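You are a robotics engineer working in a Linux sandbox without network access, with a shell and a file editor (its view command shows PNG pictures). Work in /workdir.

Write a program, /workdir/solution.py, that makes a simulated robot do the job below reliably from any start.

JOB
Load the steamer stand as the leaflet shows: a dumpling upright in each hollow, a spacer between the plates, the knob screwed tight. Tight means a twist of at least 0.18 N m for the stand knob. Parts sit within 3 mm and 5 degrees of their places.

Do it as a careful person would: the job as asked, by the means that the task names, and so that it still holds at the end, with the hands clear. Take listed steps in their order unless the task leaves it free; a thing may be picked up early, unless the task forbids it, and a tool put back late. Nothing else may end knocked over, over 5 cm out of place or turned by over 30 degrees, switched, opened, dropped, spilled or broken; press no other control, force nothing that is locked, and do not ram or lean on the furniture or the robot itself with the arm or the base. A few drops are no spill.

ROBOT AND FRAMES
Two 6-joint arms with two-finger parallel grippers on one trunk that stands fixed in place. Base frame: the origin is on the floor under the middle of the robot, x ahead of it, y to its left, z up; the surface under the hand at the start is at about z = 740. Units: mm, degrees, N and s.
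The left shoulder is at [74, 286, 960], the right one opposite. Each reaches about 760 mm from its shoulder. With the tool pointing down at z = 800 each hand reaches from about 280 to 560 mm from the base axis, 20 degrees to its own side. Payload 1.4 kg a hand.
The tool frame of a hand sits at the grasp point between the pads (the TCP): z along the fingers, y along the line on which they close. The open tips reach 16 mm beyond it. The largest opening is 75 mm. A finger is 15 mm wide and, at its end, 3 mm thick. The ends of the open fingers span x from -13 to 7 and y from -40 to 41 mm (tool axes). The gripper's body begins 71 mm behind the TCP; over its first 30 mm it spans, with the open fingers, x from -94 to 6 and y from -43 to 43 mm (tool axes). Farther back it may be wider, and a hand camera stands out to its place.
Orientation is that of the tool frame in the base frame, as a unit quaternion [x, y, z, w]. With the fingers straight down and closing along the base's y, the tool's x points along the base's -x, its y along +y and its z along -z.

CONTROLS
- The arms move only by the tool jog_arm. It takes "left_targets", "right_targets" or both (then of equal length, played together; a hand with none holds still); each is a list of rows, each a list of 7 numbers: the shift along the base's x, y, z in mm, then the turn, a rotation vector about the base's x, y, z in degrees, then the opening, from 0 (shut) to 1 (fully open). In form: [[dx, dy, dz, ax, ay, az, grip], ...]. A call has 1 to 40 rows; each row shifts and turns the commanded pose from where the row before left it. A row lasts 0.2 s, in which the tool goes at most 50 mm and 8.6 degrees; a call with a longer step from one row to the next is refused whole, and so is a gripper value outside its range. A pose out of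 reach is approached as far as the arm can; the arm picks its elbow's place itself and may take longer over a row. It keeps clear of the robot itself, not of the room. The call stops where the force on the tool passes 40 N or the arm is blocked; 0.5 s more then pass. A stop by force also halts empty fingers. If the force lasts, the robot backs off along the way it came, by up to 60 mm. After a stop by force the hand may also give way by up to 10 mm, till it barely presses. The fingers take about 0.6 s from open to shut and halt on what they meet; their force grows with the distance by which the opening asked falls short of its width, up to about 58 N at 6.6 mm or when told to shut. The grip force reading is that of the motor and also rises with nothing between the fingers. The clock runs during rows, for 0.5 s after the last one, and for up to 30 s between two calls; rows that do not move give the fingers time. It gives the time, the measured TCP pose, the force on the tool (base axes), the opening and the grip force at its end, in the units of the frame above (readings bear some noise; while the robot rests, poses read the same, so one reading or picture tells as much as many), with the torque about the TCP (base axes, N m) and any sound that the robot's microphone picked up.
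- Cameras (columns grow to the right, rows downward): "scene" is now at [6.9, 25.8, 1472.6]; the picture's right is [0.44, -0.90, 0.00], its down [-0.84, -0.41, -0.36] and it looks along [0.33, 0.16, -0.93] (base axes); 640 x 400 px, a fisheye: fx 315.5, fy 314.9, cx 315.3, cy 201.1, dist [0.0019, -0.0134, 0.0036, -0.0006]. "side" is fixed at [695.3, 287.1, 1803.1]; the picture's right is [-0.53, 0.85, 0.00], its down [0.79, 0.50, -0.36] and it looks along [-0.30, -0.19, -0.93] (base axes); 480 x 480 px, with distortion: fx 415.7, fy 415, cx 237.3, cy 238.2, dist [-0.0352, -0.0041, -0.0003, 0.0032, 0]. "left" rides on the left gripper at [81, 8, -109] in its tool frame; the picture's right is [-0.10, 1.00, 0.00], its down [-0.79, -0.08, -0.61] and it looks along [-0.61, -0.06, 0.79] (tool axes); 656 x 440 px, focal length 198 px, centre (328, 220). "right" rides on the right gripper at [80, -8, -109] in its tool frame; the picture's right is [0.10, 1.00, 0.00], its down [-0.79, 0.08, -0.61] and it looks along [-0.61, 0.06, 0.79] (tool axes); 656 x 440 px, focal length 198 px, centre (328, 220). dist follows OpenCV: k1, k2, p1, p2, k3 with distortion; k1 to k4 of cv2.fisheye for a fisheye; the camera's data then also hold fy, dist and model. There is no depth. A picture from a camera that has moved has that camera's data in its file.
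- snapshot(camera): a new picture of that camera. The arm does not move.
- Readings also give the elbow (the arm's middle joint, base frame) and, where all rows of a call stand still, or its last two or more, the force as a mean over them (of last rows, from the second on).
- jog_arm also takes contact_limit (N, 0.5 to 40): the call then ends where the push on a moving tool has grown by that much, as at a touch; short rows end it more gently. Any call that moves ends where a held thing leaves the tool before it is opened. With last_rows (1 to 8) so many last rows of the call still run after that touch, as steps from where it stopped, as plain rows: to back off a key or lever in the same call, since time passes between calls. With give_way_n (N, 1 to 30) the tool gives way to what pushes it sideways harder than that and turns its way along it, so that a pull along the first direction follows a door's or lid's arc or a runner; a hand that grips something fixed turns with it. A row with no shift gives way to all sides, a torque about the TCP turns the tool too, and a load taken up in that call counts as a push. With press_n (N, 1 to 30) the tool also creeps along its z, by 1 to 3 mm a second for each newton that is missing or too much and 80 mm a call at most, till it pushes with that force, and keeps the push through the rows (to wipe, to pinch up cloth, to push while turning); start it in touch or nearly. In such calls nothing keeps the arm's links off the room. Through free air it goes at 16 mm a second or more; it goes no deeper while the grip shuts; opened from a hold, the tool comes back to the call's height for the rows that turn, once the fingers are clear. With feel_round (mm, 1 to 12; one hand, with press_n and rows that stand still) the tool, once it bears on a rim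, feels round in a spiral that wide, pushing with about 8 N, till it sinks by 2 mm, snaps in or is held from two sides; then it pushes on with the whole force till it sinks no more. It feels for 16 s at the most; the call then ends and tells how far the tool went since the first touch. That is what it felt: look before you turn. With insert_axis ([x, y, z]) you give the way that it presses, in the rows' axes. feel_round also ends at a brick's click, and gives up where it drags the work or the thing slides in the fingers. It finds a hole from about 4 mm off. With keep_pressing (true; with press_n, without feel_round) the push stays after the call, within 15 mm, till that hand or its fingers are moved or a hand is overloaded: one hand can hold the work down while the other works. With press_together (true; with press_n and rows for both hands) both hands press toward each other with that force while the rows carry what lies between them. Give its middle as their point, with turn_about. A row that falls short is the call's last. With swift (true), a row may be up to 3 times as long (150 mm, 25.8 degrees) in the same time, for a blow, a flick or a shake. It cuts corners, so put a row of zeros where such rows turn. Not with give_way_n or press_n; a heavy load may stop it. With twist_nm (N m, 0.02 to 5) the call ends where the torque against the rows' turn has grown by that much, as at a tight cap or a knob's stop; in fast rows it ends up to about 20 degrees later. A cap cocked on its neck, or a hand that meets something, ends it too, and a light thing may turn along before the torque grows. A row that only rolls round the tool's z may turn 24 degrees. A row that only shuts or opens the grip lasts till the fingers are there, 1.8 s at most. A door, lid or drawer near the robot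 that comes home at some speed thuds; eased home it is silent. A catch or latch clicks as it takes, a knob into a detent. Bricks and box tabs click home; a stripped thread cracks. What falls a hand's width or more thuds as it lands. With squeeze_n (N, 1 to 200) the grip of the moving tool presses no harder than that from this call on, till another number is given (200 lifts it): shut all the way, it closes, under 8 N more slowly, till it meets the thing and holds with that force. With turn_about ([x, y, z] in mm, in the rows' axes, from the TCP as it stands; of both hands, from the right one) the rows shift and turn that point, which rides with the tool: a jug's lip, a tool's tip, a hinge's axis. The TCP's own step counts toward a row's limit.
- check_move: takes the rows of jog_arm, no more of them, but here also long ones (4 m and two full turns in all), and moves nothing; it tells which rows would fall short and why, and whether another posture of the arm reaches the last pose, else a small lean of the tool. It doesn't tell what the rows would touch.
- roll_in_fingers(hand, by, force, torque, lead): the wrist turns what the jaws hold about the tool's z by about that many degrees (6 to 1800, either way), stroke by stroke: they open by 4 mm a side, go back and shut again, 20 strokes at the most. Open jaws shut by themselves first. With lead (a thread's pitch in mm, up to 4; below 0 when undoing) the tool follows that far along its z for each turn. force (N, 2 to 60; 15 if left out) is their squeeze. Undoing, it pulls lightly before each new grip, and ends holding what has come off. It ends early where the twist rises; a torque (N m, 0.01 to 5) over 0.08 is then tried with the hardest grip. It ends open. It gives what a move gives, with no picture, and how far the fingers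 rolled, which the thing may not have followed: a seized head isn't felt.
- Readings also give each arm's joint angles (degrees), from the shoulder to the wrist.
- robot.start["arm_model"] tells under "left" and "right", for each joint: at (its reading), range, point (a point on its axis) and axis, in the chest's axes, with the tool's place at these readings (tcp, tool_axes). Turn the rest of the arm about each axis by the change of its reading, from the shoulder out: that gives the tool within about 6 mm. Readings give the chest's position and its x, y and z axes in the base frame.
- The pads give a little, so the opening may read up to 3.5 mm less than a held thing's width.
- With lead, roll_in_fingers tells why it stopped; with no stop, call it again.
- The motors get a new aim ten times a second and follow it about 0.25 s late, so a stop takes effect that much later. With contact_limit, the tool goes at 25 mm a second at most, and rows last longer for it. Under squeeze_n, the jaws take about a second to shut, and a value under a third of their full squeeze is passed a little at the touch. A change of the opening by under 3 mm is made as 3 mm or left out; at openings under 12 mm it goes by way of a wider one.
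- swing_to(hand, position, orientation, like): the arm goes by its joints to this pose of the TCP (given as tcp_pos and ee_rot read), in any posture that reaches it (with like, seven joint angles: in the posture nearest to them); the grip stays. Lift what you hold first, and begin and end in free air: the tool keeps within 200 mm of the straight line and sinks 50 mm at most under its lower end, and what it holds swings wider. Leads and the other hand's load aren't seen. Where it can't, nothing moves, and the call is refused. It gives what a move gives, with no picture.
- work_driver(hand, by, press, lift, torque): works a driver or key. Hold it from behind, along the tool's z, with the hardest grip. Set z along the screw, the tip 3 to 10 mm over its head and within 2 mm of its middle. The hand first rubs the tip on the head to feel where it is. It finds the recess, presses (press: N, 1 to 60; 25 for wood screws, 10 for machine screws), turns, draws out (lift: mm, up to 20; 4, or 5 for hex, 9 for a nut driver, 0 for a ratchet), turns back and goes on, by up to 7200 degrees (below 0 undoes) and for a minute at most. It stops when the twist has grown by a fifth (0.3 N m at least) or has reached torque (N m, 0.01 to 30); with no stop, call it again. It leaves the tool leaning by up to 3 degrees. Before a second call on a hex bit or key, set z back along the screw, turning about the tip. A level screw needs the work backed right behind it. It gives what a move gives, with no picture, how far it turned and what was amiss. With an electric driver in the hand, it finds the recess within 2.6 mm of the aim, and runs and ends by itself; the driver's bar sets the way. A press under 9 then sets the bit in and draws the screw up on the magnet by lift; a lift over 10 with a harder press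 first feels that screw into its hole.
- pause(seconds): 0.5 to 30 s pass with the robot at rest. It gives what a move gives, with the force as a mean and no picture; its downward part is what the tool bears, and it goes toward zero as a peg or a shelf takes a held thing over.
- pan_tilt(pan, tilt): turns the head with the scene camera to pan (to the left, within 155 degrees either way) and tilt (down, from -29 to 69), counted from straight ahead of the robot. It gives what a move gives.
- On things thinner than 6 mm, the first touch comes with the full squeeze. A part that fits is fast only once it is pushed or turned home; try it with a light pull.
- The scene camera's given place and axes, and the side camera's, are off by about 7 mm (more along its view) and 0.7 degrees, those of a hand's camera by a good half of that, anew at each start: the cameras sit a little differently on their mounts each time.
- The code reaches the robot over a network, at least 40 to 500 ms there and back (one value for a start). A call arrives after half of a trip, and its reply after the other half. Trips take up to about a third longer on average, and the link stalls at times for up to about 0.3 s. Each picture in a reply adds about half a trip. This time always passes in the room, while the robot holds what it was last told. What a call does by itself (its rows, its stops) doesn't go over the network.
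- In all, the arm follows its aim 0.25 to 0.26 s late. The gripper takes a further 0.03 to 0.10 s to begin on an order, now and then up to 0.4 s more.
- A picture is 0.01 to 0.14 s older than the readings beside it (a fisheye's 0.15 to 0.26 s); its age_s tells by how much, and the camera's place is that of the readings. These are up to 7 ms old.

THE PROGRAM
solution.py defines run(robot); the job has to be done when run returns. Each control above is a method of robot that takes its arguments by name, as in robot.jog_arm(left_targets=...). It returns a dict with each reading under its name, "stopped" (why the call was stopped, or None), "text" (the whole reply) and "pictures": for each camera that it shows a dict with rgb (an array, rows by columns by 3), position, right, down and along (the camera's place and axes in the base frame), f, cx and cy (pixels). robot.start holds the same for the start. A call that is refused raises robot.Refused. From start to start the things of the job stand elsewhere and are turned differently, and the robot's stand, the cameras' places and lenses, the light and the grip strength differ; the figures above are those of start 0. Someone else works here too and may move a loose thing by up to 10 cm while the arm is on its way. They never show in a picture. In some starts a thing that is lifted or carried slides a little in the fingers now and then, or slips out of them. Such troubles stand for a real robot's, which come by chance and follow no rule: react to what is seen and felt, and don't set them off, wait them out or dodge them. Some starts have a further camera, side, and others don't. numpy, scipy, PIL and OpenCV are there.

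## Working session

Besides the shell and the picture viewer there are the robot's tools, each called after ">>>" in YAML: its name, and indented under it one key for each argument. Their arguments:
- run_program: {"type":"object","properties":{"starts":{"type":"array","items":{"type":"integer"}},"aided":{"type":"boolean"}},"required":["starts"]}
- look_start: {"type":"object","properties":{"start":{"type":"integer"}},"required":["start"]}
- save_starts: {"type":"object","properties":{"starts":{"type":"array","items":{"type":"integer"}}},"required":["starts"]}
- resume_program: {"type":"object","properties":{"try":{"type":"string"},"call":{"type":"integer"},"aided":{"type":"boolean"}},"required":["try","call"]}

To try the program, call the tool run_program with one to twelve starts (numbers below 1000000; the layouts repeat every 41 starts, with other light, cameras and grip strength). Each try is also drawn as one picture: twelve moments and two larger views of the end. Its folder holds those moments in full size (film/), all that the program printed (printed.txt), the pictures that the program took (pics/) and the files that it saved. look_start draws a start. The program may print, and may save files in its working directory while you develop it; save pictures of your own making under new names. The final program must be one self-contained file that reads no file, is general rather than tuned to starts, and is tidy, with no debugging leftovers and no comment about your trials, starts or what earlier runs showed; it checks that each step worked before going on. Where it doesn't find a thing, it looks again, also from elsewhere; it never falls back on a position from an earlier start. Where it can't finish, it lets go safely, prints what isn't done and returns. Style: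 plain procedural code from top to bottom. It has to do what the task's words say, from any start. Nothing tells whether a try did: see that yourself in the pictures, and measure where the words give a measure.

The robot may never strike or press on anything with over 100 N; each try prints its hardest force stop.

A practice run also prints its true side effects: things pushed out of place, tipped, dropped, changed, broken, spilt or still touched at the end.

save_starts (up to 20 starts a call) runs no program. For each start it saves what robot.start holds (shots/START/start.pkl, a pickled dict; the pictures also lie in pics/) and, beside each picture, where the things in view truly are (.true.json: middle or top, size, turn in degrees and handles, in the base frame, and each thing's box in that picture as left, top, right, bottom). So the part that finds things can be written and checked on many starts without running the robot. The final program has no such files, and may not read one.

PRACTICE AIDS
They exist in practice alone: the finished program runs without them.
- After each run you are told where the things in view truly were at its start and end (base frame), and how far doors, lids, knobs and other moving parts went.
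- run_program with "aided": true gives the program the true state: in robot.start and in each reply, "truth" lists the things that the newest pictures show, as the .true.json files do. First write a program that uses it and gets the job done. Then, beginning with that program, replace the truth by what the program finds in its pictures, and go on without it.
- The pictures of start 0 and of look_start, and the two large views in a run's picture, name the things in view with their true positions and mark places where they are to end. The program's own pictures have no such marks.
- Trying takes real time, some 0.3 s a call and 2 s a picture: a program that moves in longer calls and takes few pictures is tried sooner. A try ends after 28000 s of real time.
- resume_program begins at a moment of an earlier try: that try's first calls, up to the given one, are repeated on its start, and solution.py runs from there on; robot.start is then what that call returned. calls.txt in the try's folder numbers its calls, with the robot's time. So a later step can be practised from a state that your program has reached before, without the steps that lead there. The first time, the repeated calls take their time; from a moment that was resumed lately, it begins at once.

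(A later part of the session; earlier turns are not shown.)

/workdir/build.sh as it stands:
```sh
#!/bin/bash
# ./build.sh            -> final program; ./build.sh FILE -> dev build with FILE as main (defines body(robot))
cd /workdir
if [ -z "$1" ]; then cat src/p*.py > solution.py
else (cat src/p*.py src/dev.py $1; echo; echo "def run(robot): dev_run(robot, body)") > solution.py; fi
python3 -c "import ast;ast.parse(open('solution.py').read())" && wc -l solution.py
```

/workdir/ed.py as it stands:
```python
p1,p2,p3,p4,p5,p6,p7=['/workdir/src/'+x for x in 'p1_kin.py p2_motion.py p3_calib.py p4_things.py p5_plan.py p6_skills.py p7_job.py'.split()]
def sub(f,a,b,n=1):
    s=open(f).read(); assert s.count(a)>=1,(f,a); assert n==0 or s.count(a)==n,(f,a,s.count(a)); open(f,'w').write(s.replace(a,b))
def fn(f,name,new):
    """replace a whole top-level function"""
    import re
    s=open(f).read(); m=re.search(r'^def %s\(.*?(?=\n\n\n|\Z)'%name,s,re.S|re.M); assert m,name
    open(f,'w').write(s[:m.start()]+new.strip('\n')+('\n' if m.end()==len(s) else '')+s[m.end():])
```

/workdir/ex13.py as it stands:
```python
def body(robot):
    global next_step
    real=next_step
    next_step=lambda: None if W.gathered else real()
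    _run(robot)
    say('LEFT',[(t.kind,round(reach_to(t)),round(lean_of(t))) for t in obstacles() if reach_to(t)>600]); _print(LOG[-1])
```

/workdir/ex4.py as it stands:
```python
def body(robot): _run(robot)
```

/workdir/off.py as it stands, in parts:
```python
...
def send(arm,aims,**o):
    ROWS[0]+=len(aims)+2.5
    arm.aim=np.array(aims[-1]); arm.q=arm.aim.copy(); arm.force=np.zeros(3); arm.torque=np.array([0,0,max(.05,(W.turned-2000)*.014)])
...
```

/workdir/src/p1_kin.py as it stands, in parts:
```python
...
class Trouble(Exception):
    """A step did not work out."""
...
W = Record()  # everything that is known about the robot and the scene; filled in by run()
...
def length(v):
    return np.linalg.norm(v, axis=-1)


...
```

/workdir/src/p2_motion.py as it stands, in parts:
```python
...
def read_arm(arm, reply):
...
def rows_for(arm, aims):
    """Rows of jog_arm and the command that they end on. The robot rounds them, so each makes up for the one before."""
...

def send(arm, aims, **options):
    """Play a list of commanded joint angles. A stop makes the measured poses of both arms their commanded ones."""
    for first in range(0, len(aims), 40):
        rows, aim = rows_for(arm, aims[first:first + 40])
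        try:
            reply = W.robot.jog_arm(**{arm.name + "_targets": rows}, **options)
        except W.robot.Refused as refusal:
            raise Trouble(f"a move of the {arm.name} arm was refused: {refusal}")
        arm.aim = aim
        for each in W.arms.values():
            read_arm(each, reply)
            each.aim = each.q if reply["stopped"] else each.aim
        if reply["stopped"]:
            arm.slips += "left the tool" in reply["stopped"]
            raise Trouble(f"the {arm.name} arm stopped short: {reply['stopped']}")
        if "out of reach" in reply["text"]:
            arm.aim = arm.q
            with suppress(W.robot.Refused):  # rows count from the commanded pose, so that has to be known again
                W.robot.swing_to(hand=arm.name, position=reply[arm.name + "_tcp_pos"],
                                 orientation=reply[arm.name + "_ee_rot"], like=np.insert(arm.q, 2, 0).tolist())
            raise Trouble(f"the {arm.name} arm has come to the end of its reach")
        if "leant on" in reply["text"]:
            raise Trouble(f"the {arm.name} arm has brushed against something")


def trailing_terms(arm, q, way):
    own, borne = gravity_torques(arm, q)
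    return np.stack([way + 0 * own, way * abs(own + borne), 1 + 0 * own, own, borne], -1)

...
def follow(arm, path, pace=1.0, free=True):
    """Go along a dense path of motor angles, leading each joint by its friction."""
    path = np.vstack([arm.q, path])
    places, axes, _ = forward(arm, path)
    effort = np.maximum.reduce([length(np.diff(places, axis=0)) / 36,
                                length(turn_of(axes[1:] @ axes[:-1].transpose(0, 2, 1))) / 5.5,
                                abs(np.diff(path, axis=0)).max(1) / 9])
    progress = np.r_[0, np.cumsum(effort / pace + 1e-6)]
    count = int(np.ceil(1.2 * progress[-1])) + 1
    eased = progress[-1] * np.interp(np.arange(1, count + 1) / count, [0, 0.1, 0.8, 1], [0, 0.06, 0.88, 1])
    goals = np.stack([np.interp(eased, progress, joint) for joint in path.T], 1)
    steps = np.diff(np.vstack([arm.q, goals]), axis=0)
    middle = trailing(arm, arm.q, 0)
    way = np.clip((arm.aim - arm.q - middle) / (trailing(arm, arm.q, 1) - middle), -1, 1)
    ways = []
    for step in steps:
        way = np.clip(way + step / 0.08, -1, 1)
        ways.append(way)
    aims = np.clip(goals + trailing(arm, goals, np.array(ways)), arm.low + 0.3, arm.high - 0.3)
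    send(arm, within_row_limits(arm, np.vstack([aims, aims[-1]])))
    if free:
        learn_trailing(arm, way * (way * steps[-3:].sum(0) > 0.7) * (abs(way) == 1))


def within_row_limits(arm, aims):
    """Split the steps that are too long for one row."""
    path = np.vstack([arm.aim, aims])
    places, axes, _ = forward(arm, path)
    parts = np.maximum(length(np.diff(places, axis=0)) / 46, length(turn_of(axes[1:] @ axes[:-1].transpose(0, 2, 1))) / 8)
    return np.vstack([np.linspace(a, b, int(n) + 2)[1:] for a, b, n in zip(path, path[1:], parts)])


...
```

```bash
cd /workdir && cat src/p1_kin.py | sed -n 1,229p | cut -c1-220 | sed -n 60,229p
```

```text
    m[..., j, i] = np.sin(angle)
    m[..., i, j] = -np.sin(angle)
    return m


def length(v):
    return np.linalg.norm(v, axis=-1)


def unit(v):
    return v / np.maximum(length(v), 1e-9)[..., None]


def wrap(angle, period=360.0):
    return (angle + period / 2) % period - period / 2


def bearing(v):
    return np.degrees(np.arctan2(v[..., 1], v[..., 0]))


def toward(angle):
    """Level unit vectors for bearings."""
    return about(2, angle)[..., 0]


def at_height(p, z):
    return np.array([p[0], p[1], z], float)


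def attitude(heading, tilt):
    """Tool axes with the jaws closing level and the fingers leaning by tilt toward heading."""
    return about(2, heading) @ about(1, -np.asarray(tilt, float)) @ np.diag([-1.0, 1.0, -1.0])


def upright(axis):
    """The smallest rotation that sets this axis vertical."""
    normal = np.cross(axis, UP)
    return turn(unit(normal) * np.degrees(np.arctan2(length(normal), axis[2])))


# ---------------------------------------------------------------- the arms' kinematics

JOINTS = [0, 1, 3, 4, 5, 6]  # the six real joints among the seven readings
LEVEL_TOOL = np.array([[0.0, 0, 1], [0, 1, 0], [-1, 0, 0]])
WRIST_TO_TCP = np.array([44.05, 0.0, 166.35])
SHOULDER_OUT, UPPER_ARM, FOREARM, ELBOW_DROP, WRIST_LINK = 20.0, 264.0, 245.0, 60.0, 74.0
STRAIGHT = np.degrees(np.arctan2(ELBOW_DROP, FOREARM))  # the elbow's reading when the arm is stretched
FOLDING = np.array([0, -0.49, 1, -0.51, 0, 0])  # the joints' shares in drawing the wrist straight in

# How far each joint trails its command, as (expected value, spread): by friction, by friction per
# N m, by a steady offset, per N m of the arm's weight and per N m of a held weight.
TRAILING = np.array([
    [0.3, 0.2, 0.3, 0.45, 0.58, 0.58], [0.08, 0.1, 0.1, 0.12, 0.1, 0.1],
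    [0, 0.115, 0.09, 0.4, 0, 0], [0, 0.02, 0.02, 0.15, 0.2, 0],
    [0, 0, 0, 0, 0, 0], [0.08, 0.3, 0.3, 0.15, 0.1, 0.1],
    [0, 0, 0, 0, 0, 0], [0, 0.04, 0.05, 0.3, 0.3, 0],
    [0, -0.53, -0.53, -4.2, -4.2, -4.2], [0, 0, 0, 0, 0, 0]]).reshape(5, 2, 6)

# Arm errors as (expected value, spread): joint zeros, sag per N m, play with the load, play with
# the motion, the camera's shift and turn on its mount, and the shift and lean of the arm's foot.
ERRORS = np.array([
    [0, 0, 0, 0, 0, 0], [0.6, 0.6, 0.8, 3.5, 2.0, 2.5],
    [0, 0.06, -0.05, 0.45, 0.1, 0], [0, 0.03, 0.06, 0.3, 0.3, 0],
    [0, 0, 0, 0.15, 0.05, 0], [0, 0, 0, 0.15, 0.08, 0.2],
    [-0.14, -0.07, -0.02, -0.03, -0.09, -0.05], [0.03, 0.03, 0.03, 0.03, 0.03, 0.03],
    [0, 0, 0, 0, 0, 0], [3.5, 3.5, 5.0, 0.35, 0.35, 0.35],
    [0, 0, 0, 0, 0, 0], [15, 10, 8, 0.1, 0.1, 0]]).reshape(6, 2, 6)
STAND_LEAN_SPREAD = np.array([1.0, 1.0, 6.0])  # the robot's lean about x and y, and its height


def forward(arm, q):
    """TCP, tool axes and the points elbow, wrist pitch and wrist centre for joint angles."""
    side = arm.side
    swing = about(2, -side * q[..., 0])
    fore = q[..., 1] + q[..., 2] - 90
    link = swing @ about(1, fore + q[..., 3])
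    axes = link @ about(2, side * (q[..., 4] - 90)) @ about(0, -side * q[..., 5]) @ LEVEL_TOOL
    elbow = arm.foot + SHOULDER_OUT * swing[..., 0] + UPPER_ARM * (swing @ about(1, q[..., 1]))[..., 2]
    pitch = elbow + swing @ about(1, fore) @ np.array([FOREARM, 0, ELBOW_DROP])
    wrist = pitch + WRIST_LINK * link[..., 0]
    return wrist + axes @ WRIST_TO_TCP, axes, (elbow, pitch, wrist)


def inverse(arm, place, axes):
    """Joint angles for a tool pose; the elbow's angle comes out negative where it is too far."""
    wrist = place - axes @ WRIST_TO_TCP - arm.foot
    swing = bearing(wrist)
    m = about(2, -swing) @ axes @ LEVEL_TOOL.T
    pitch = np.arctan2(-m[..., 2, 0], m[..., 0, 0])
    out = length(wrist[..., :2]) - SHOULDER_OUT - WRIST_LINK * np.cos(pitch)
    rise = wrist[..., 2] + WRIST_LINK * np.sin(pitch)
    fore = np.hypot(FOREARM, ELBOW_DROP)
    cosine = (out ** 2 + rise ** 2 - UPPER_ARM ** 2 - fore ** 2) / (2 * UPPER_ARM * fore)
    bend = np.arccos(np.clip(cosine, -1, 1))
    q2 = np.degrees(np.arctan2(out, rise) - np.arctan2(fore * np.sin(bend), UPPER_ARM + fore * np.cos(bend)))
    q3 = np.degrees(bend) + STRAIGHT
    q4 = np.degrees(pitch) - q2 - q3 + 90
    q5 = 90 + arm.side * np.degrees(np.arcsin(np.clip(m[..., 1, 0], -1, 1)))
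    q6 = -arm.side * np.degrees(np.arctan2(-m[..., 1, 2], m[..., 1, 1]))
    q3 = np.where(cosine > 1, -100 * (cosine - 1), q3)
    return np.stack([-arm.side * swing, q2, q3, q4, q5, q6], -1)


def gravity_torques(arm, q):
    """Rough torques about each joint, in N m: of the arm's own weight, and of what the hand bears."""
    place, axes, (elbow, pitch, wrist) = forward(arm, q)
    swing = about(2, -arm.side * q[..., 0])
    shoulder = arm.foot + SHOULDER_OUT * swing[..., 0]
    across = swing[..., 1]
    masses = [(1.3, (shoulder + elbow) / 2), (1.0, (elbow + pitch) / 2), (0.45, wrist),
              (0.4, place + axes @ [-44, 0, -190]), (0.7, place + axes @ [-42, 0, -100])]
    pivots = [(shoulder, across), (elbow, across), (pitch, across),
              (wrist, arm.side * np.cross(unit(wrist - pitch), across)), (wrist, -arm.side * axes[..., 2])]
    own, borne = np.zeros((2,) + q.shape)
    for n, (point, axis) in enumerate(pivots):
        lever = np.cross(-9.81e-3 * UP, axis)
        own[..., n + 1] = sum(kg * ((middle - point) * lever).sum(-1) for kg, middle in masses[n:])
        borne[..., n + 1] = arm.bears * ((place - point) * lever).sum(-1)
    return own, borne


def joint_error(errors, torque, way):
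    return errors[0] + errors[1] * torque + errors[2] * np.tanh(torque / 0.03) + errors[3] * way


def least_bend(arm, errors, q):
    """The elbow's bend at which the arm reaches farthest.

    The shift in the readings is made up by the joints, which falls short as the elbow straightens.
    """
    rise = np.radians(q[..., 1] - FOLDING[1] * (q[..., 2] - STRAIGHT))
    outward = toward(-arm.side * q[..., 0]) @ errors[5, :3] * np.sin(rise)
    return np.degrees(np.sqrt(abs(outward) * (1 / UPPER_ARM + 1 / FOREARM))) + 1e-3


def real_angles(arm, errors, q, torque, way):
    q = q + joint_error(errors, torque, way)
    least = least_bend(arm, errors, q)
    bend = np.maximum(q[..., 2] - STRAIGHT, least)
    return q + (np.hypot(bend, least ** 2 / bend) - bend)[..., None] * FOLDING


def mounting(arm, errors, lean):
    """Rotation and shift that carry the arm's nominal frame into the table's."""
    rotation = turn(errors[5, 3:] + [lean[0], lean[1], 0])
    return rotation, arm.foot - rotation @ arm.foot + errors[5, :3] + [0, 0, lean[2] + np.radians(lean[0]) * arm.foot[1]]


def true_pose(arm, q, way=0.0):
    """Where the tool really is at these motor angles, reached moving this way."""
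    place, axes, _ = forward(arm, real_angles(arm, arm.errors, q, sum(gravity_torques(arm, q)), way))
    rotation, shift = mounting(arm, arm.errors, W.lean)
    return place @ rotation.T + shift + arm.drift, rotation @ axes


def motor_angles(arm, place, axes, way=0.0):
    """Motor angles that really bring the tool to a pose."""
    rotation, shift = mounting(arm, arm.errors, W.lean)
    q = inverse(arm, (place - shift - arm.drift) @ rotation, rotation.T @ axes)
    bend, least = np.maximum(q[..., 2] - STRAIGHT, 0), least_bend(arm, arm.errors, q)
    q = q - (bend - np.sqrt(bend ** 2 / 2 + np.sqrt(np.maximum(bend ** 4 / 4 - least ** 4, 0))))[..., None] * FOLDING
    return q - joint_error(arm.errors, sum(gravity_torques(arm, q - arm.errors[0])), way)


def spare_angle(arm, q):
    """How far the joints are from the nearest end of their range; each mm of reach that is left counts as a degree."""
    bend, least = q[..., 2] - STRAIGHT, np.maximum(1.15 * least_bend(arm, arm.errors, q), 8)
    stretch = np.radians(1) ** 2 / 2 / (1 / UPPER_ARM + 1 / FOREARM) * (bend * abs(bend) - least ** 2)
    return np.minimum(np.minimum(q - arm.low, arm.high - q).min(-1), stretch)
```

```bash
cd /workdir && cat > e1.py <<'E'
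from ed import *
fn(p2,'send','''def send(arm, aims, **options):
    """Play a list of commanded joint angles. Says whether the command stands: a stop makes the measured poses the commanded ones."""
    while len(aims):
        aims = within_row_limits(arm, aims)
        (rows, aim), aims = rows_for(arm, aims[:40]), aims[40:]
        try:
            reply = W.robot.jog_arm(**{arm.name + "_targets": rows}, **options)
        except W.robot.Refused as refusal:
            raise Trouble(f"a move of the {arm.name} arm was refused: {refusal}")
        arm.aim, stop = aim, reply["stopped"] or ""
        for each in W.arms.values():
            read_arm(each, reply)
            each.aim = each.q if stop else each.aim
        # A stretched arm trails its command so far that it can count as blocked when it has arrived.
        trails = "blocked" in stop and f"row {len(rows)} " in stop and length(arm.force) < 8
        if stop and not trails:
            arm.slips += "left the tool" in stop
            raise Trouble(f"the {arm.name} arm stopped short: {stop}")
        if "out of reach" in reply["text"]:
            arm.aim = arm.q
            with suppress(W.robot.Refused):  # rows count from the commanded pose, so that has to be known again
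                W.robot.swing_to(hand=arm.name, position=reply[arm.name + "_tcp_pos"],
                                 orientation=reply[arm.name + "_ee_rot"], like=np.insert(arm.q, 2, 0).tolist())
            raise Trouble(f"the {arm.name} arm has come to the end of its reach")
        if "leant on" in reply["text"]:
            raise Trouble(f"the {arm.name} arm has brushed against something")
    return not stop
''')
sub(p2,'''    send(arm, within_row_limits(arm, np.vstack([aims, aims[-1]])))
    if free:
''','''    if send(arm, np.vstack([aims, aims[-1]])) and free:
''')
E
python3 e1.py && ./build.sh ex13.py && sed -n 1,60p src/p1_kin.py
```

```text
2609 solution.py
"""Load the dumpling steamer: plate, four dumplings, spacer, ... and the knob on top.

The joint readings are several degrees off, so the program first calibrates both arms against the
mottled table top, and works in the table's frame from then on. Lengths are mm, angles degrees.
"""
from contextlib import suppress
from functools import cache
from itertools import chain, islice, product

import cv2
import numpy as np
from scipy.ndimage import gaussian_filter, map_coordinates, minimum_filter1d
from scipy.optimize import least_squares
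from scipy.sparse.csgraph import dijkstra
from scipy.spatial import cKDTree
from scipy.spatial.transform import Rotation

TABLE = 740.0
UP = np.array([0.0, 0.0, 1.0])
HANDS = ("left", "right")


class Record:
    """A plain bundle of named values."""

    def __init__(self, **values):
        vars(self).update(values)


class Trouble(Exception):
    """A step did not work out."""


class NoWay(Trouble):
    """A pose cannot be reached from here; nothing has moved."""


W = Record()  # everything that is known about the robot and the scene; filled in by run()


# ---------------------------------------------------------------- geometry

def turn(vector):
    """Rotation matrices for rotation vectors."""
    return Rotation.from_rotvec(np.radians(vector)).as_matrix()


def turn_of(matrix):
    """Rotation vectors for rotation matrices."""
    return np.degrees(Rotation.from_matrix(matrix).as_rotvec())


def about(axis, angle):
    """Rotation matrices about the x, y or z axis (0, 1, 2), for any array of angles."""
    angle = np.radians(angle)
    i, j = (axis + 1) % 3, (axis + 2) % 3
    m = np.zeros(np.shape(angle) + (3, 3))
    m[..., axis, axis] = 1
    m[..., i, i] = m[..., j, j] = np.cos(angle)
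    m[..., j, i] = np.sin(angle)
```

```bash
cd /workdir && ./build.sh ex4.py
```

```text
2604 solution.py
```

>>> run_program:
  starts: [42,43,46,55,59,63,17,19,21,22,23,9]
  aided: true

```text
start 42: the program ran to its end; ended at 1837 s after 844 calls; force stops 0; side effects: none; picture: runs/047_start42/film.png
truly, at the start (base frame, mm): steamer stand middle [531.0, 56.0, 824.0], turned -94.0 degrees; steamer plate middle [395.0, 244.0, 754.0], turned -78.0 degrees; rice dumpling middle [365.0, -96.0, 764.0], turned -89.0 degrees; rice dumpling middle [367.0, -164.0, 764.0], turned -52.0 degrees; rice dumpling middle [368.0, -232.0, 764.0], turned -15.0 degrees; rice dumpling middle [370.0, -300.0, 764.0], turned 22.0 degrees; brass spacer middle [714.0, 39.0, 752.0], turned 58.0 degrees; steamer plate middle [396.0, 465.0, 754.0], turned -70.0 degrees; rice dumpling middle [433.0, -94.0, 764.0], turned -52.0 degrees; rice dumpling middle [435.0, -162.0, 764.0], turned -15.0 degrees; rice dumpling middle [436.0, -230.0, 764.0], turned 22.0 degrees; rice dumpling middle [438.0, -298.0, 764.0], turned 59.0 degrees; brass spacer middle [685.0, -156.0, 752.0], turned -118.0 degrees; steamer plate middle [578.0, 367.0, 754.0], turned -44.0 degrees; rice dumpling middle [501.0, -92.0, 764.0], turned -15.0 degrees; rice dumpling middle [503.0, -160.0, 764.0], turned 22.0 degrees
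truly, at the end (base frame, mm): steamer stand middle [353.0, 65.0, 824.0], turned -107.0 degrees; steamer plate middle [352.0, 65.0, 776.0], turned -40.0 degrees; rice dumpling middle [400.0, 70.0, 837.0], turned -60.0 degrees; rice dumpling middle [303.0, 62.0, 785.0], turned 68.0 degrees; rice dumpling middle [347.0, 113.0, 837.0], turned 41.0 degrees; rice dumpling middle [349.0, 113.0, 889.0], turned 29.0 degrees; brass spacer middle [352.0, 66.0, 854.0], turned 70.0 degrees; steamer plate middle [353.0, 65.0, 880.0], turned -131.0 degrees; rice dumpling middle [349.0, 117.0, 785.0], turned 28.0 degrees; rice dumpling middle [357.0, 17.0, 785.0], turned -65.0 degrees; rice dumpling middle [304.0, 60.0, 837.0], turned 141.0 degrees; rice dumpling middle [403.0, 68.0, 889.0], turned 28.0 degrees; brass spacer middle [352.0, 65.0, 802.0], turned -106.0 degrees; steamer plate middle [352.0, 65.0, 828.0], turned -40.0 degrees; rice dumpling middle [302.0, 62.0, 889.0], turned 64.0 degrees; rice dumpling middle [400.0, 69.0, 785.0], turned 32.0 degrees
[68 183s] Trying again: the spacer is not where it was.
[597 1305s] Trying again: the right hand keeps missing its aim.
[842 1826s] The steamer stand is loaded and its knob is tight.
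real 1618 cpu 142

start 43: the program ran to its end; ended at 1461 s after 734 calls; force stops 0; side effects: none; picture: runs/047_start43/film.png
truly, at the start (base frame, mm): steamer stand middle [545.0, 21.0, 824.0], turned 177.0 degrees; steamer plate middle [424.0, 198.0, 754.0], turned -96.0 degrees; rice dumpling middle [334.0, -177.0, 764.0], turned -91.0 degrees; rice dumpling middle [333.0, -245.0, 764.0], turned -54.0 degrees; rice dumpling middle [331.0, -313.0, 764.0], turned -17.0 degrees; rice dumpling middle [330.0, -381.0, 764.0], turned 20.0 degrees; brass spacer middle [683.0, -62.0, 752.0], turned -160.0 degrees; steamer plate middle [410.0, 416.0, 754.0], turned -67.0 degrees; rice dumpling middle [402.0, -179.0, 764.0], turned -54.0 degrees; rice dumpling middle [401.0, -247.0, 764.0], turned -17.0 degrees; rice dumpling middle [399.0, -315.0, 764.0], turned 20.0 degrees; rice dumpling middle [397.0, -382.0, 764.0], turned 57.0 degrees; brass spacer middle [711.0, -106.0, 752.0], turned -99.0 degrees; steamer plate middle [568.0, 315.0, 754.0], turned -50.0 degrees; rice dumpling middle [470.0, -180.0, 764.0], turned -17.0 degrees; rice dumpling middle [469.0, -248.0, 764.0], turned 20.0 degrees
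truly, at the end (base frame, mm): steamer stand middle [353.0, -46.0, 824.0], turned 157.0 degrees; steamer plate middle [353.0, -47.0, 776.0], turned 40.0 degrees; rice dumpling middle [303.0, -39.0, 889.0], turned 96.0 degrees; rice dumpling middle [348.0, -97.0, 785.0], turned -115.0 degrees; rice dumpling middle [359.0, 3.0, 837.0], turned 18.0 degrees; rice dumpling middle [402.0, -52.0, 889.0], turned 117.0 degrees; brass spacer middle [353.0, -46.0, 802.0], turned -59.0 degrees; steamer plate middle [353.0, -46.0, 880.0], turned -142.0 degrees; rice dumpling middle [305.0, -43.0, 785.0], turned 16.0 degrees; rice dumpling middle [403.0, -51.0, 785.0], turned 2.0 degrees; rice dumpling middle [304.0, -40.0, 837.0], turned 138.0 degrees; rice dumpling middle [403.0, -52.0, 837.0], turned 35.0 degrees; brass spacer middle [353.0, -46.0, 854.0], turned -67.0 degrees; steamer plate middle [353.0, -46.0, 828.0], turned -51.0 degrees; rice dumpling middle [359.0, 3.0, 889.0], turned 0.0 degrees; rice dumpling middle [357.0, 3.0, 785.0], turned 49.0 degrees
[290 600s] Trying again: the dumpling is not where it was.
[732 1453s] The steamer stand is loaded and its knob is tight.
real 1379 cpu 150

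start 46: the program ran to its end; ended at 1550 s after 760 calls; force stops 0; side effects: none; picture: runs/047_start46/film.png
truly, at the start (base frame, mm): steamer stand middle [493.0, 194.0, 824.0], turned -150.0 degrees; steamer plate middle [348.0, 396.0, 754.0], turned -93.0 degrees; rice dumpling middle [310.0, 48.0, 764.0], turned -92.0 degrees; rice dumpling middle [308.0, -20.0, 764.0], turned -55.0 degrees; rice dumpling middle [307.0, -88.0, 764.0], turned -18.0 degrees; rice dumpling middle [305.0, -156.0, 764.0], turned 19.0 degrees; brass spacer middle [629.0, 80.0, 752.0], turned 24.0 degrees; steamer plate middle [355.0, 610.0, 754.0], turned -67.0 degrees; rice dumpling middle [378.0, 46.0, 764.0], turned -55.0 degrees; rice dumpling middle [376.0, -22.0, 764.0], turned -18.0 degrees; rice dumpling middle [375.0, -90.0, 764.0], turned 19.0 degrees; rice dumpling middle [373.0, -158.0, 764.0], turned 56.0 degrees; brass spacer middle [556.0, 50.0, 752.0], turned 97.0 degrees; steamer plate middle [518.0, 515.0, 754.0], turned -50.0 degrees; rice dumpling middle [446.0, 44.0, 764.0], turned -18.0 degrees; rice dumpling middle [444.0, -24.0, 764.0], turned 19.0 degrees
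truly, at the end (base frame, mm): steamer stand middle [399.0, 191.0, 824.0], turned -158.0 degrees; steamer plate middle [399.0, 191.0, 776.0], turned 161.0 degrees; rice dumpling middle [355.0, 168.0, 785.0], turned -163.0 degrees; rice dumpling middle [376.0, 236.0, 785.0], turned 35.0 degrees; rice dumpling middle [354.0, 170.0, 837.0], turned -101.0 degrees; rice dumpling middle [354.0, 171.0, 889.0], turned -3.0 degrees; brass spacer middle [399.0, 190.0, 854.0], turned 43.0 degrees; steamer plate middle [400.0, 190.0, 880.0], turned -111.0 degrees; rice dumpling middle [423.0, 146.0, 785.0], turned -6.0 degrees; rice dumpling middle [444.0, 215.0, 785.0], turned 23.0 degrees; rice dumpling middle [377.0, 235.0, 837.0], turned 33.0 degrees; rice dumpling middle [380.0, 237.0, 889.0], turned 104.0 degrees; brass spacer middle [399.0, 190.0, 802.0], turned 97.0 degrees; steamer plate middle [399.0, 191.0, 828.0], turned -110.0 degrees; rice dumpling middle [420.0, 148.0, 837.0], turned 73.0 degrees; rice dumpling middle [444.0, 212.0, 837.0], turned 166.0 degrees
[51 134s] Trying again: the stand is not where it was.
[258 526s] Trying again: the left arm stopped short: stopped in row 8 (left hand): the held thing left the tool; the com
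[285 591s] Trying again: the right arm stopped short: stopped in row 9 (right hand): the held thing left the tool; the c
[427 867s] Trying again: the left arm stopped short: stopped in row 9 (left hand): the held thing left the tool; the com
[758 1542s] The steamer stand is loaded and its knob is tight.
real 1430 cpu 155

start 55: the program ran to its end; ended at 1283 s after 711 calls; force stops 0; side effects: none; picture: runs/047_start55/film.png
truly, at the start (base frame, mm): steamer stand middle [606.0, 183.0, 824.0], turned -116.0 degrees; steamer plate middle [446.0, 365.0, 754.0], turned -90.0 degrees; rice dumpling middle [414.0, -33.0, 764.0], turned -96.0 degrees; rice dumpling middle [407.0, -101.0, 764.0], turned -59.0 degrees; rice dumpling middle [400.0, -169.0, 764.0], turned -22.0 degrees; rice dumpling middle [393.0, -236.0, 764.0], turned 15.0 degrees; brass spacer middle [575.0, 42.0, 752.0], turned -100.0 degrees; steamer plate middle [446.0, 565.0, 754.0], turned -70.0 degrees; rice dumpling middle [482.0, -41.0, 764.0], turned -59.0 degrees; rice dumpling middle [475.0, -108.0, 764.0], turned -22.0 degrees; rice dumpling middle [467.0, -176.0, 764.0], turned 15.0 degrees; rice dumpling middle [460.0, -244.0, 764.0], turned 52.0 degrees; brass spacer middle [697.0, 22.0, 752.0], turned -54.0 degrees; steamer plate middle [620.0, 462.0, 754.0], turned -52.0 degrees; rice dumpling middle [550.0, -48.0, 764.0], turned -22.0 degrees; rice dumpling middle [542.0, -116.0, 764.0], turned 15.0 degrees
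truly, at the end (base frame, mm): steamer stand middle [407.0, 175.0, 824.0], turned -123.0 degrees; steamer plate middle [407.0, 175.0, 776.0], turned -111.0 degrees; rice dumpling middle [454.0, 196.0, 785.0], turned -58.0 degrees; rice dumpling middle [362.0, 157.0, 785.0], turned 2.0 degrees; rice dumpling middle [386.0, 219.0, 837.0], turned -15.0 degrees; rice dumpling middle [390.0, 219.0, 889.0], turned 54.0 degrees; brass spacer middle [408.0, 174.0, 854.0], turned -123.0 degrees; steamer plate middle [407.0, 174.0, 880.0], turned -113.0 degrees; rice dumpling middle [388.0, 219.0, 785.0], turned -80.0 degrees; rice dumpling middle [426.0, 129.0, 785.0], turned 47.0 degrees; rice dumpling middle [362.0, 155.0, 837.0], turned 34.0 degrees; rice dumpling middle [360.0, 154.0, 889.0], turned 39.0 degrees; brass spacer middle [406.0, 175.0, 802.0], turned -21.0 degrees; steamer plate middle [407.0, 174.0, 828.0], turned -112.0 degrees; rice dumpling middle [452.0, 192.0, 889.0], turned 17.0 degrees; rice dumpling middle [453.0, 194.0, 837.0], turned -46.0 degrees
[47 118s] Trying again: the stand is not where it was.
[709 1276s] The steamer stand is loaded and its knob is tight.
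real 1250 cpu 113

start 59: the program ran to its end; ended at 1311 s after 711 calls; force stops 0; side effects: none; picture: runs/047_start59/film.png
truly, at the start (base frame, mm): steamer stand middle [497.0, 171.0, 824.0], turned 48.0 degrees; steamer plate middle [399.0, 363.0, 754.0], turned -89.0 degrees; rice dumpling middle [352.0, 11.0, 764.0], turned -90.0 degrees; rice dumpling middle [351.0, -57.0, 764.0], turned -53.0 degrees; rice dumpling middle [351.0, -125.0, 764.0], turned -16.0 degrees; rice dumpling middle [351.0, -193.0, 764.0], turned 21.0 degrees; brass spacer middle [616.0, 102.0, 752.0], turned -100.0 degrees; steamer plate middle [419.0, 591.0, 754.0], turned -83.0 degrees; rice dumpling middle [420.0, 11.0, 764.0], turned -53.0 degrees; rice dumpling middle [419.0, -57.0, 764.0], turned -16.0 degrees; rice dumpling middle [419.0, -125.0, 764.0], turned 21.0 degrees; rice dumpling middle [419.0, -193.0, 764.0], turned 58.0 degrees; brass spacer middle [646.0, 48.0, 752.0], turned -121.0 degrees; steamer plate middle [568.0, 465.0, 754.0], turned -50.0 degrees; rice dumpling middle [488.0, 11.0, 764.0], turned -16.0 degrees; rice dumpling middle [487.0, -57.0, 764.0], turned 21.0 degrees
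truly, at the end (base frame, mm): steamer stand middle [371.0, 158.0, 824.0], turned 43.0 degrees; steamer plate middle [371.0, 158.0, 776.0], turned 64.0 degrees; rice dumpling middle [387.0, 110.0, 785.0], turned -72.0 degrees; rice dumpling middle [420.0, 173.0, 785.0], turned -44.0 degrees; rice dumpling middle [418.0, 172.0, 837.0], turned 2.0 degrees; rice dumpling middle [324.0, 144.0, 889.0], turned 49.0 degrees; brass spacer middle [371.0, 157.0, 802.0], turned -91.0 degrees; steamer plate middle [371.0, 157.0, 880.0], turned -117.0 degrees; rice dumpling middle [324.0, 142.0, 785.0], turned -105.0 degrees; rice dumpling middle [355.0, 204.0, 785.0], turned -8.0 degrees; rice dumpling middle [323.0, 142.0, 837.0], turned 29.0 degrees; rice dumpling middle [354.0, 205.0, 889.0], turned 95.0 degrees; brass spacer middle [371.0, 157.0, 854.0], turned -124.0 degrees; steamer plate middle [371.0, 157.0, 828.0], turned -117.0 degrees; rice dumpling middle [386.0, 110.0, 837.0], turned -18.0 degrees; rice dumpling middle [353.0, 203.0, 837.0], turned -2.0 degrees
[387 703s] Trying again: the plate is not where it was.
[709 1305s] The steamer stand is loaded and its knob is tight.
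real 1292 cpu 130

start 63: the program ran to its end; ended at 1303 s after 682 calls; force stops 0; side effects: none; picture: runs/047_start63/film.png
truly, at the start (base frame, mm): steamer stand middle [434.0, 151.0, 824.0], turned -24.0 degrees; steamer plate middle [360.0, 350.0, 754.0], turned -84.0 degrees; rice dumpling middle [309.0, 3.0, 764.0], turned -88.0 degrees; rice dumpling middle [311.0, -65.0, 764.0], turned -51.0 degrees; rice dumpling middle [313.0, -133.0, 764.0], turned -14.0 degrees; rice dumpling middle [315.0, -201.0, 764.0], turned 23.0 degrees; brass spacer middle [633.0, 116.0, 752.0], turned -76.0 degrees; steamer plate middle [350.0, 610.0, 754.0], turned -67.0 degrees; rice dumpling middle [377.0, 5.0, 764.0], turned -51.0 degrees; rice dumpling middle [379.0, -63.0, 764.0], turned -14.0 degrees; rice dumpling middle [381.0, -131.0, 764.0], turned 23.0 degrees; rice dumpling middle [383.0, -199.0, 764.0], turned 60.0 degrees; brass spacer middle [539.0, 7.0, 752.0], turned -150.0 degrees; steamer plate middle [518.0, 465.0, 754.0], turned -50.0 degrees; rice dumpling middle [445.0, 7.0, 764.0], turned -14.0 degrees; rice dumpling middle [447.0, -61.0, 764.0], turned 23.0 degrees
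truly, at the end (base frame, mm): steamer stand middle [334.0, 146.0, 824.0], turned -33.0 degrees; steamer plate middle [334.0, 146.0, 776.0], turned 149.0 degrees; rice dumpling middle [383.0, 159.0, 785.0], turned -60.0 degrees; rice dumpling middle [321.0, 193.0, 785.0], turned 28.0 degrees; rice dumpling middle [383.0, 156.0, 837.0], turned 2.0 degrees; rice dumpling middle [380.0, 157.0, 889.0], turned 49.0 degrees; brass spacer middle [334.0, 145.0, 854.0], turned -90.0 degrees; steamer plate middle [334.0, 146.0, 880.0], turned -122.0 degrees; rice dumpling middle [346.0, 98.0, 785.0], turned -22.0 degrees; rice dumpling middle [287.0, 133.0, 785.0], turned 95.0 degrees; rice dumpling middle [287.0, 135.0, 837.0], turned 160.0 degrees; rice dumpling middle [321.0, 194.0, 889.0], turned 109.0 degrees; steamer plate middle [334.0, 146.0, 828.0], turned -123.0 degrees; rice dumpling middle [286.0, 134.0, 889.0], turned -16.0 degrees; rice dumpling middle [322.0, 194.0, 837.0], turned -21.0 degrees; rice dumpling middle [343.0, 95.0, 837.0], turned -4.0 degrees
[680 1296s] The steamer stand is loaded and its knob is tight.
real 1277 cpu 128

start 17: the program ran to its end; ended at 1333 s after 696 calls; force stops 0; side effects: none; picture: runs/047_start17/film.png
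truly, at the start (base frame, mm): steamer stand middle [475.0, 164.0, 824.0], turned -132.0 degrees; steamer plate middle [291.0, 359.0, 754.0], turned -90.0 degrees; rice dumpling middle [265.0, -10.0, 764.0], turned -96.0 degrees; rice dumpling middle [258.0, -78.0, 764.0], turned -59.0 degrees; rice dumpling middle [250.0, -146.0, 764.0], turned -22.0 degrees; rice dumpling middle [243.0, -213.0, 764.0], turned 15.0 degrees; brass spacer middle [507.0, 36.0, 752.0], turned -76.0 degrees; steamer plate middle [304.0, 577.0, 754.0], turned -75.0 degrees; rice dumpling middle [332.0, -18.0, 764.0], turned -59.0 degrees; rice dumpling middle [325.0, -85.0, 764.0], turned -22.0 degrees; rice dumpling middle [318.0, -153.0, 764.0], turned 15.0 degrees; rice dumpling middle [311.0, -220.0, 764.0], turned 52.0 degrees; brass spacer middle [614.0, -37.0, 752.0], turned -88.0 degrees; steamer plate middle [497.0, 412.0, 754.0], turned -43.0 degrees; rice dumpling middle [400.0, -25.0, 764.0], turned -22.0 degrees; rice dumpling middle [393.0, -92.0, 764.0], turned 15.0 degrees
truly, at the end (base frame, mm): steamer stand middle [330.0, 138.0, 824.0], turned -144.0 degrees; steamer plate middle [330.0, 138.0, 776.0], turned -33.0 degrees; rice dumpling middle [282.0, 128.0, 785.0], turned -162.0 degrees; rice dumpling middle [380.0, 148.0, 785.0], turned -50.0 degrees; rice dumpling middle [319.0, 188.0, 889.0], turned -5.0 degrees; rice dumpling middle [378.0, 149.0, 889.0], turned 63.0 degrees; brass spacer middle [330.0, 138.0, 802.0], turned -69.0 degrees; steamer plate middle [330.0, 138.0, 880.0], turned -34.0 degrees; rice dumpling middle [341.0, 89.0, 785.0], turned -32.0 degrees; rice dumpling middle [318.0, 185.0, 837.0], turned 23.0 degrees; rice dumpling middle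 [279.0, 129.0, 889.0], turned 50.0 degrees; brass spacer middle [330.0, 138.0, 854.0], turned -55.0 degrees; steamer plate middle [330.0, 138.0, 828.0], turned -123.0 degrees; rice dumpling middle [339.0, 90.0, 837.0], turned -16.0 degrees; rice dumpling middle [283.0, 127.0, 837.0], turned -150.0 degrees; rice dumpling middle [339.0, 88.0, 889.0], turned 117.0 degrees
[116 243s] Trying again: the dumpling is not where it was.
[694 1326s] The steamer stand is loaded and its knob is tight.
real 1296 cpu 130

start 19: the program ran to its end; ended at 1292 s after 701 calls; force stops 0; side effects: none; picture: runs/047_start19/film.png
truly, at the start (base frame, mm): steamer stand middle [502.0, 147.0, 824.0], turned -83.0 degrees; steamer plate middle [396.0, 315.0, 754.0], turned -90.0 degrees; rice dumpling middle [345.0, 10.0, 764.0], turned -90.0 degrees; rice dumpling middle [345.0, -58.0, 764.0], turned -53.0 degrees; rice dumpling middle [345.0, -126.0, 764.0], turned -16.0 degrees; rice dumpling middle [344.0, -194.0, 764.0], turned 21.0 degrees; brass spacer middle [619.0, 28.0, 752.0], turned -126.0 degrees; steamer plate middle [396.0, 515.0, 754.0], turned -70.0 degrees; rice dumpling middle [413.0, 9.0, 764.0], turned -53.0 degrees; rice dumpling middle [413.0, -59.0, 764.0], turned -16.0 degrees; rice dumpling middle [413.0, -127.0, 764.0], turned 21.0 degrees; rice dumpling middle [412.0, -195.0, 764.0], turned 58.0 degrees; brass spacer middle [565.0, -110.0, 752.0], turned 96.0 degrees; steamer plate middle [609.0, 412.0, 754.0], turned -55.0 degrees; rice dumpling middle [481.0, 9.0, 764.0], turned -16.0 degrees; rice dumpling middle [481.0, -59.0, 764.0], turned 21.0 degrees
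truly, at the end (base frame, mm): steamer stand middle [349.0, 138.0, 824.0], turned -94.0 degrees; steamer plate middle [348.0, 138.0, 776.0], turned 150.0 degrees; rice dumpling middle [396.0, 148.0, 837.0], turned -71.0 degrees; rice dumpling middle [397.0, 151.0, 785.0], turned -54.0 degrees; rice dumpling middle [302.0, 124.0, 785.0], turned 103.0 degrees; rice dumpling middle [301.0, 125.0, 889.0], turned 40.0 degrees; brass spacer middle [349.0, 137.0, 854.0], turned -128.0 degrees; steamer plate middle [349.0, 137.0, 880.0], turned -121.0 degrees; rice dumpling middle [362.0, 90.0, 785.0], turned -15.0 degrees; rice dumpling middle [336.0, 184.0, 785.0], turned -6.0 degrees; rice dumpling middle [301.0, 122.0, 837.0], turned 163.0 degrees; rice dumpling middle [397.0, 150.0, 889.0], turned 131.0 degrees; brass spacer middle [348.0, 137.0, 802.0], turned 117.0 degrees; steamer plate middle [349.0, 137.0, 828.0], turned -120.0 degrees; rice dumpling middle [337.0, 184.0, 889.0], turned 22.0 degrees; rice dumpling middle [335.0, 185.0, 837.0], turned -11.0 degrees
[74 156s] Trying again: the left arm stopped short: stopped in row 5 (left hand): the held thing left the tool; the comm
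[141 266s] Trying again: the left arm stopped short: stopped in row 7 (left hand): the held thing left the tool; the com
[317 582s] Trying again: the right arm stopped short: stopped in row 25 (right hand): the held thing left the tool; the 
[699 1282s] The steamer stand is loaded and its knob is tight.
real 1322 cpu 127

start 21: the program ran to its end; ended at 1318 s after 715 calls; force stops 0; side effects: none; picture: runs/047_start21/film.png
truly, at the start (base frame, mm): steamer stand middle [431.0, 165.0, 824.0], turned -85.0 degrees; steamer plate middle [341.0, 364.0, 754.0], turned -90.0 degrees; rice dumpling middle [307.0, 22.0, 764.0], turned -94.0 degrees; rice dumpling middle [302.0, -46.0, 764.0], turned -57.0 degrees; rice dumpling middle [297.0, -114.0, 764.0], turned -20.0 degrees; rice dumpling middle [292.0, -182.0, 764.0], turned 17.0 degrees; brass spacer middle [673.0, 114.0, 752.0], turned -91.0 degrees; steamer plate middle [358.0, 597.0, 754.0], turned -63.0 degrees; rice dumpling middle [375.0, 17.0, 764.0], turned -57.0 degrees; rice dumpling middle [370.0, -51.0, 764.0], turned -20.0 degrees; rice dumpling middle [365.0, -119.0, 764.0], turned 17.0 degrees; rice dumpling middle [360.0, -187.0, 764.0], turned 54.0 degrees; brass spacer middle [524.0, 41.0, 752.0], turned -60.0 degrees; steamer plate middle [563.0, 505.0, 754.0], turned -53.0 degrees; rice dumpling middle [442.0, 12.0, 764.0], turned -20.0 degrees; rice dumpling middle [438.0, -56.0, 764.0], turned 17.0 degrees
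truly, at the end (base frame, mm): steamer stand middle [373.0, 162.0, 824.0], turned -85.0 degrees; steamer plate middle [373.0, 162.0, 776.0], turned -25.0 degrees; rice dumpling middle [327.0, 145.0, 785.0], turned -151.0 degrees; rice dumpling middle [392.0, 115.0, 785.0], turned -48.0 degrees; rice dumpling middle [421.0, 180.0, 837.0], turned -52.0 degrees; rice dumpling middle [324.0, 146.0, 889.0], turned 34.0 degrees; brass spacer middle [373.0, 163.0, 802.0], turned -107.0 degrees; steamer plate middle [373.0, 162.0, 880.0], turned -116.0 degrees; rice dumpling middle [355.0, 208.0, 785.0], turned 71.0 degrees; rice dumpling middle [421.0, 178.0, 785.0], turned -41.0 degrees; rice dumpling middle [357.0, 207.0, 837.0], turned 25.0 degrees; rice dumpling middle [421.0, 178.0, 889.0], turned 130.0 degrees; brass spacer middle [372.0, 162.0, 854.0], turned -87.0 degrees; steamer plate middle [373.0, 162.0, 828.0], turned -115.0 degrees; rice dumpling middle [356.0, 208.0, 889.0], turned -42.0 degrees; rice dumpling middle [327.0, 145.0, 837.0], turned 45.0 degrees
[384 690s] Trying again: the left arm stopped short: stopped in row 7 (left hand): the held thing left the tool; the com
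[712 1306s] The steamer stand is loaded and its knob is tight.
real 1290 cpu 129

start 22: the program ran to its end; ended at 1485 s after 705 calls; force stops 0; side effects: none; picture: runs/047_start22/film.png
truly, at the start (base frame, mm): steamer stand middle [434.0, 151.0, 824.0], turned -24.0 degrees; steamer plate middle [360.0, 350.0, 754.0], turned -84.0 degrees; rice dumpling middle [309.0, 3.0, 764.0], turned -88.0 degrees; rice dumpling middle [311.0, -65.0, 764.0], turned -51.0 degrees; rice dumpling middle [313.0, -133.0, 764.0], turned -14.0 degrees; rice dumpling middle [315.0, -201.0, 764.0], turned 23.0 degrees; brass spacer middle [633.0, 116.0, 752.0], turned -76.0 degrees; steamer plate middle [350.0, 610.0, 754.0], turned -67.0 degrees; rice dumpling middle [377.0, 5.0, 764.0], turned -51.0 degrees; rice dumpling middle [379.0, -63.0, 764.0], turned -14.0 degrees; rice dumpling middle [381.0, -131.0, 764.0], turned 23.0 degrees; rice dumpling middle [383.0, -199.0, 764.0], turned 60.0 degrees; brass spacer middle [539.0, 7.0, 752.0], turned -150.0 degrees; steamer plate middle [518.0, 465.0, 754.0], turned -50.0 degrees; rice dumpling middle [445.0, 7.0, 764.0], turned -14.0 degrees; rice dumpling middle [447.0, -61.0, 764.0], turned 23.0 degrees
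truly, at the end (base frame, mm): steamer stand middle [333.0, 145.0, 824.0], turned -34.0 degrees; steamer plate middle [333.0, 145.0, 776.0], turned 149.0 degrees; rice dumpling middle [382.0, 157.0, 785.0], turned -68.0 degrees; rice dumpling middle [321.0, 191.0, 785.0], turned 50.0 degrees; rice dumpling middle [382.0, 156.0, 837.0], turned 14.0 degrees; rice dumpling middle [322.0, 194.0, 889.0], turned 50.0 degrees; brass spacer middle [333.0, 144.0, 854.0], turned -90.0 degrees; steamer plate middle [333.0, 145.0, 880.0], turned -122.0 degrees; rice dumpling middle [345.0, 96.0, 785.0], turned -32.0 degrees; rice dumpling middle [286.0, 130.0, 785.0], turned 94.0 degrees; rice dumpling middle [345.0, 96.0, 837.0], turned -59.0 degrees; rice dumpling middle [285.0, 135.0, 889.0], turned 48.0 degrees; brass spacer middle [333.0, 145.0, 802.0], turned -142.0 degrees; steamer plate middle [333.0, 145.0, 828.0], turned -121.0 degrees; rice dumpling middle [321.0, 191.0, 837.0], turned -176.0 degrees; rice dumpling middle [287.0, 133.0, 837.0], turned 171.0 degrees
[141 295s] Trying again: the dumpling is not where it was.
[703 1477s] The steamer stand is loaded and its knob is tight.
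real 1439 cpu 133

start 23: the program ran to its end; ended at 1500 s after 709 calls; force stops 0; side effects: none; picture: runs/047_start23/film.png
truly, at the start (base frame, mm): steamer stand middle [422.0, 125.0, 824.0], turned -80.0 degrees; steamer plate middle [338.0, 298.0, 754.0], turned -89.0 degrees; rice dumpling middle [321.0, -36.0, 764.0], turned -96.0 degrees; rice dumpling middle [313.0, -103.0, 764.0], turned -59.0 degrees; rice dumpling middle [306.0, -171.0, 764.0], turned -22.0 degrees; rice dumpling middle [299.0, -239.0, 764.0], turned 15.0 degrees; brass spacer middle [642.0, -8.0, 752.0], turned -80.0 degrees; steamer plate middle [402.0, 578.0, 754.0], turned -52.0 degrees; rice dumpling middle [388.0, -43.0, 764.0], turned -59.0 degrees; rice dumpling middle [381.0, -111.0, 764.0], turned -22.0 degrees; rice dumpling middle [374.0, -178.0, 764.0], turned 15.0 degrees; rice dumpling middle [367.0, -246.0, 764.0], turned 52.0 degrees; brass spacer middle [550.0, -61.0, 752.0], turned 100.0 degrees; steamer plate middle [518.0, 415.0, 754.0], turned -50.0 degrees; rice dumpling middle [456.0, -50.0, 764.0], turned -22.0 degrees; rice dumpling middle [449.0, -118.0, 764.0], turned 15.0 degrees
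truly, at the end (base frame, mm): steamer stand middle [355.0, 118.0, 824.0], turned -79.0 degrees; steamer plate middle [355.0, 118.0, 776.0], turned 149.0 degrees; rice dumpling middle [369.0, 69.0, 785.0], turned -86.0 degrees; rice dumpling middle [342.0, 165.0, 785.0], turned -17.0 degrees; rice dumpling middle [402.0, 131.0, 837.0], turned -128.0 degrees; rice dumpling middle [304.0, 105.0, 889.0], turned 24.0 degrees; brass spacer middle [355.0, 118.0, 802.0], turned -64.0 degrees; steamer plate middle [354.0, 118.0, 880.0], turned -122.0 degrees; rice dumpling middle [404.0, 130.0, 785.0], turned 1.0 degrees; rice dumpling middle [308.0, 106.0, 785.0], turned 88.0 degrees; rice dumpling middle [308.0, 106.0, 837.0], turned 145.0 degrees; rice dumpling middle [403.0, 131.0, 889.0], turned 32.0 degrees; brass spacer middle [354.0, 118.0, 854.0], turned 140.0 degrees; steamer plate middle [354.0, 118.0, 828.0], turned -122.0 degrees; rice dumpling middle [341.0, 167.0, 889.0], turned -23.0 degrees; rice dumpling middle [340.0, 167.0, 837.0], turned 15.0 degrees
[47 128s] Trying again: the stand is not where it was.
[706 1487s] The steamer stand is loaded and its knob is tight.
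real 1396 cpu 134

start 9: the program ran to its end; ended at 1310 s after 712 calls; force stops 0; side effects: none; picture: runs/047_start9/film.png
truly, at the start (base frame, mm): steamer stand middle [515.0, 225.0, 824.0], turned -57.0 degrees; steamer plate middle [396.0, 415.0, 754.0], turned -90.0 degrees; rice dumpling middle [369.0, 75.0, 764.0], turned -91.0 degrees; rice dumpling middle [368.0, 7.0, 764.0], turned -54.0 degrees; rice dumpling middle [367.0, -61.0, 764.0], turned -17.0 degrees; rice dumpling middle [365.0, -129.0, 764.0], turned 20.0 degrees; brass spacer middle [620.0, 78.0, 752.0], turned -36.0 degrees; steamer plate middle [439.0, 647.0, 754.0], turned -89.0 degrees; rice dumpling middle [437.0, 74.0, 764.0], turned -54.0 degrees; rice dumpling middle [436.0, 6.0, 764.0], turned -17.0 degrees; rice dumpling middle [435.0, -62.0, 764.0], turned 20.0 degrees; rice dumpling middle [433.0, -130.0, 764.0], turned 57.0 degrees; brass spacer middle [688.0, 41.0, 752.0], turned -124.0 degrees; steamer plate middle [568.0, 515.0, 754.0], turned -50.0 degrees; rice dumpling middle [505.0, 73.0, 764.0], turned -17.0 degrees; rice dumpling middle [504.0, 5.0, 764.0], turned 20.0 degrees
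truly, at the end (base frame, mm): steamer stand middle [371.0, 219.0, 824.0], turned -59.0 degrees; steamer plate middle [370.0, 219.0, 776.0], turned -104.0 degrees; rice dumpling middle [414.0, 246.0, 785.0], turned -52.0 degrees; rice dumpling middle [328.0, 193.0, 785.0], turned -125.0 degrees; rice dumpling middle [415.0, 245.0, 837.0], turned 12.0 degrees; rice dumpling middle [414.0, 243.0, 889.0], turned 57.0 degrees; brass spacer middle [371.0, 219.0, 854.0], turned -35.0 degrees; steamer plate middle [370.0, 219.0, 880.0], turned -106.0 degrees; rice dumpling middle [344.0, 260.0, 785.0], turned -55.0 degrees; rice dumpling middle [396.0, 176.0, 785.0], turned -98.0 degrees; rice dumpling middle [347.0, 263.0, 837.0], turned 19.0 degrees; rice dumpling middle [344.0, 263.0, 889.0], turned 115.0 degrees; brass spacer middle [371.0, 219.0, 802.0], turned -43.0 degrees; steamer plate middle [371.0, 219.0, 828.0], turned -105.0 degrees; rice dumpling middle [328.0, 192.0, 889.0], turned -28.0 degrees; rice dumpling middle [326.0, 194.0, 837.0], turned 49.0 degrees
[710 1304s] The steamer stand is loaded and its knob is tight.
real 1300 cpu 133
```

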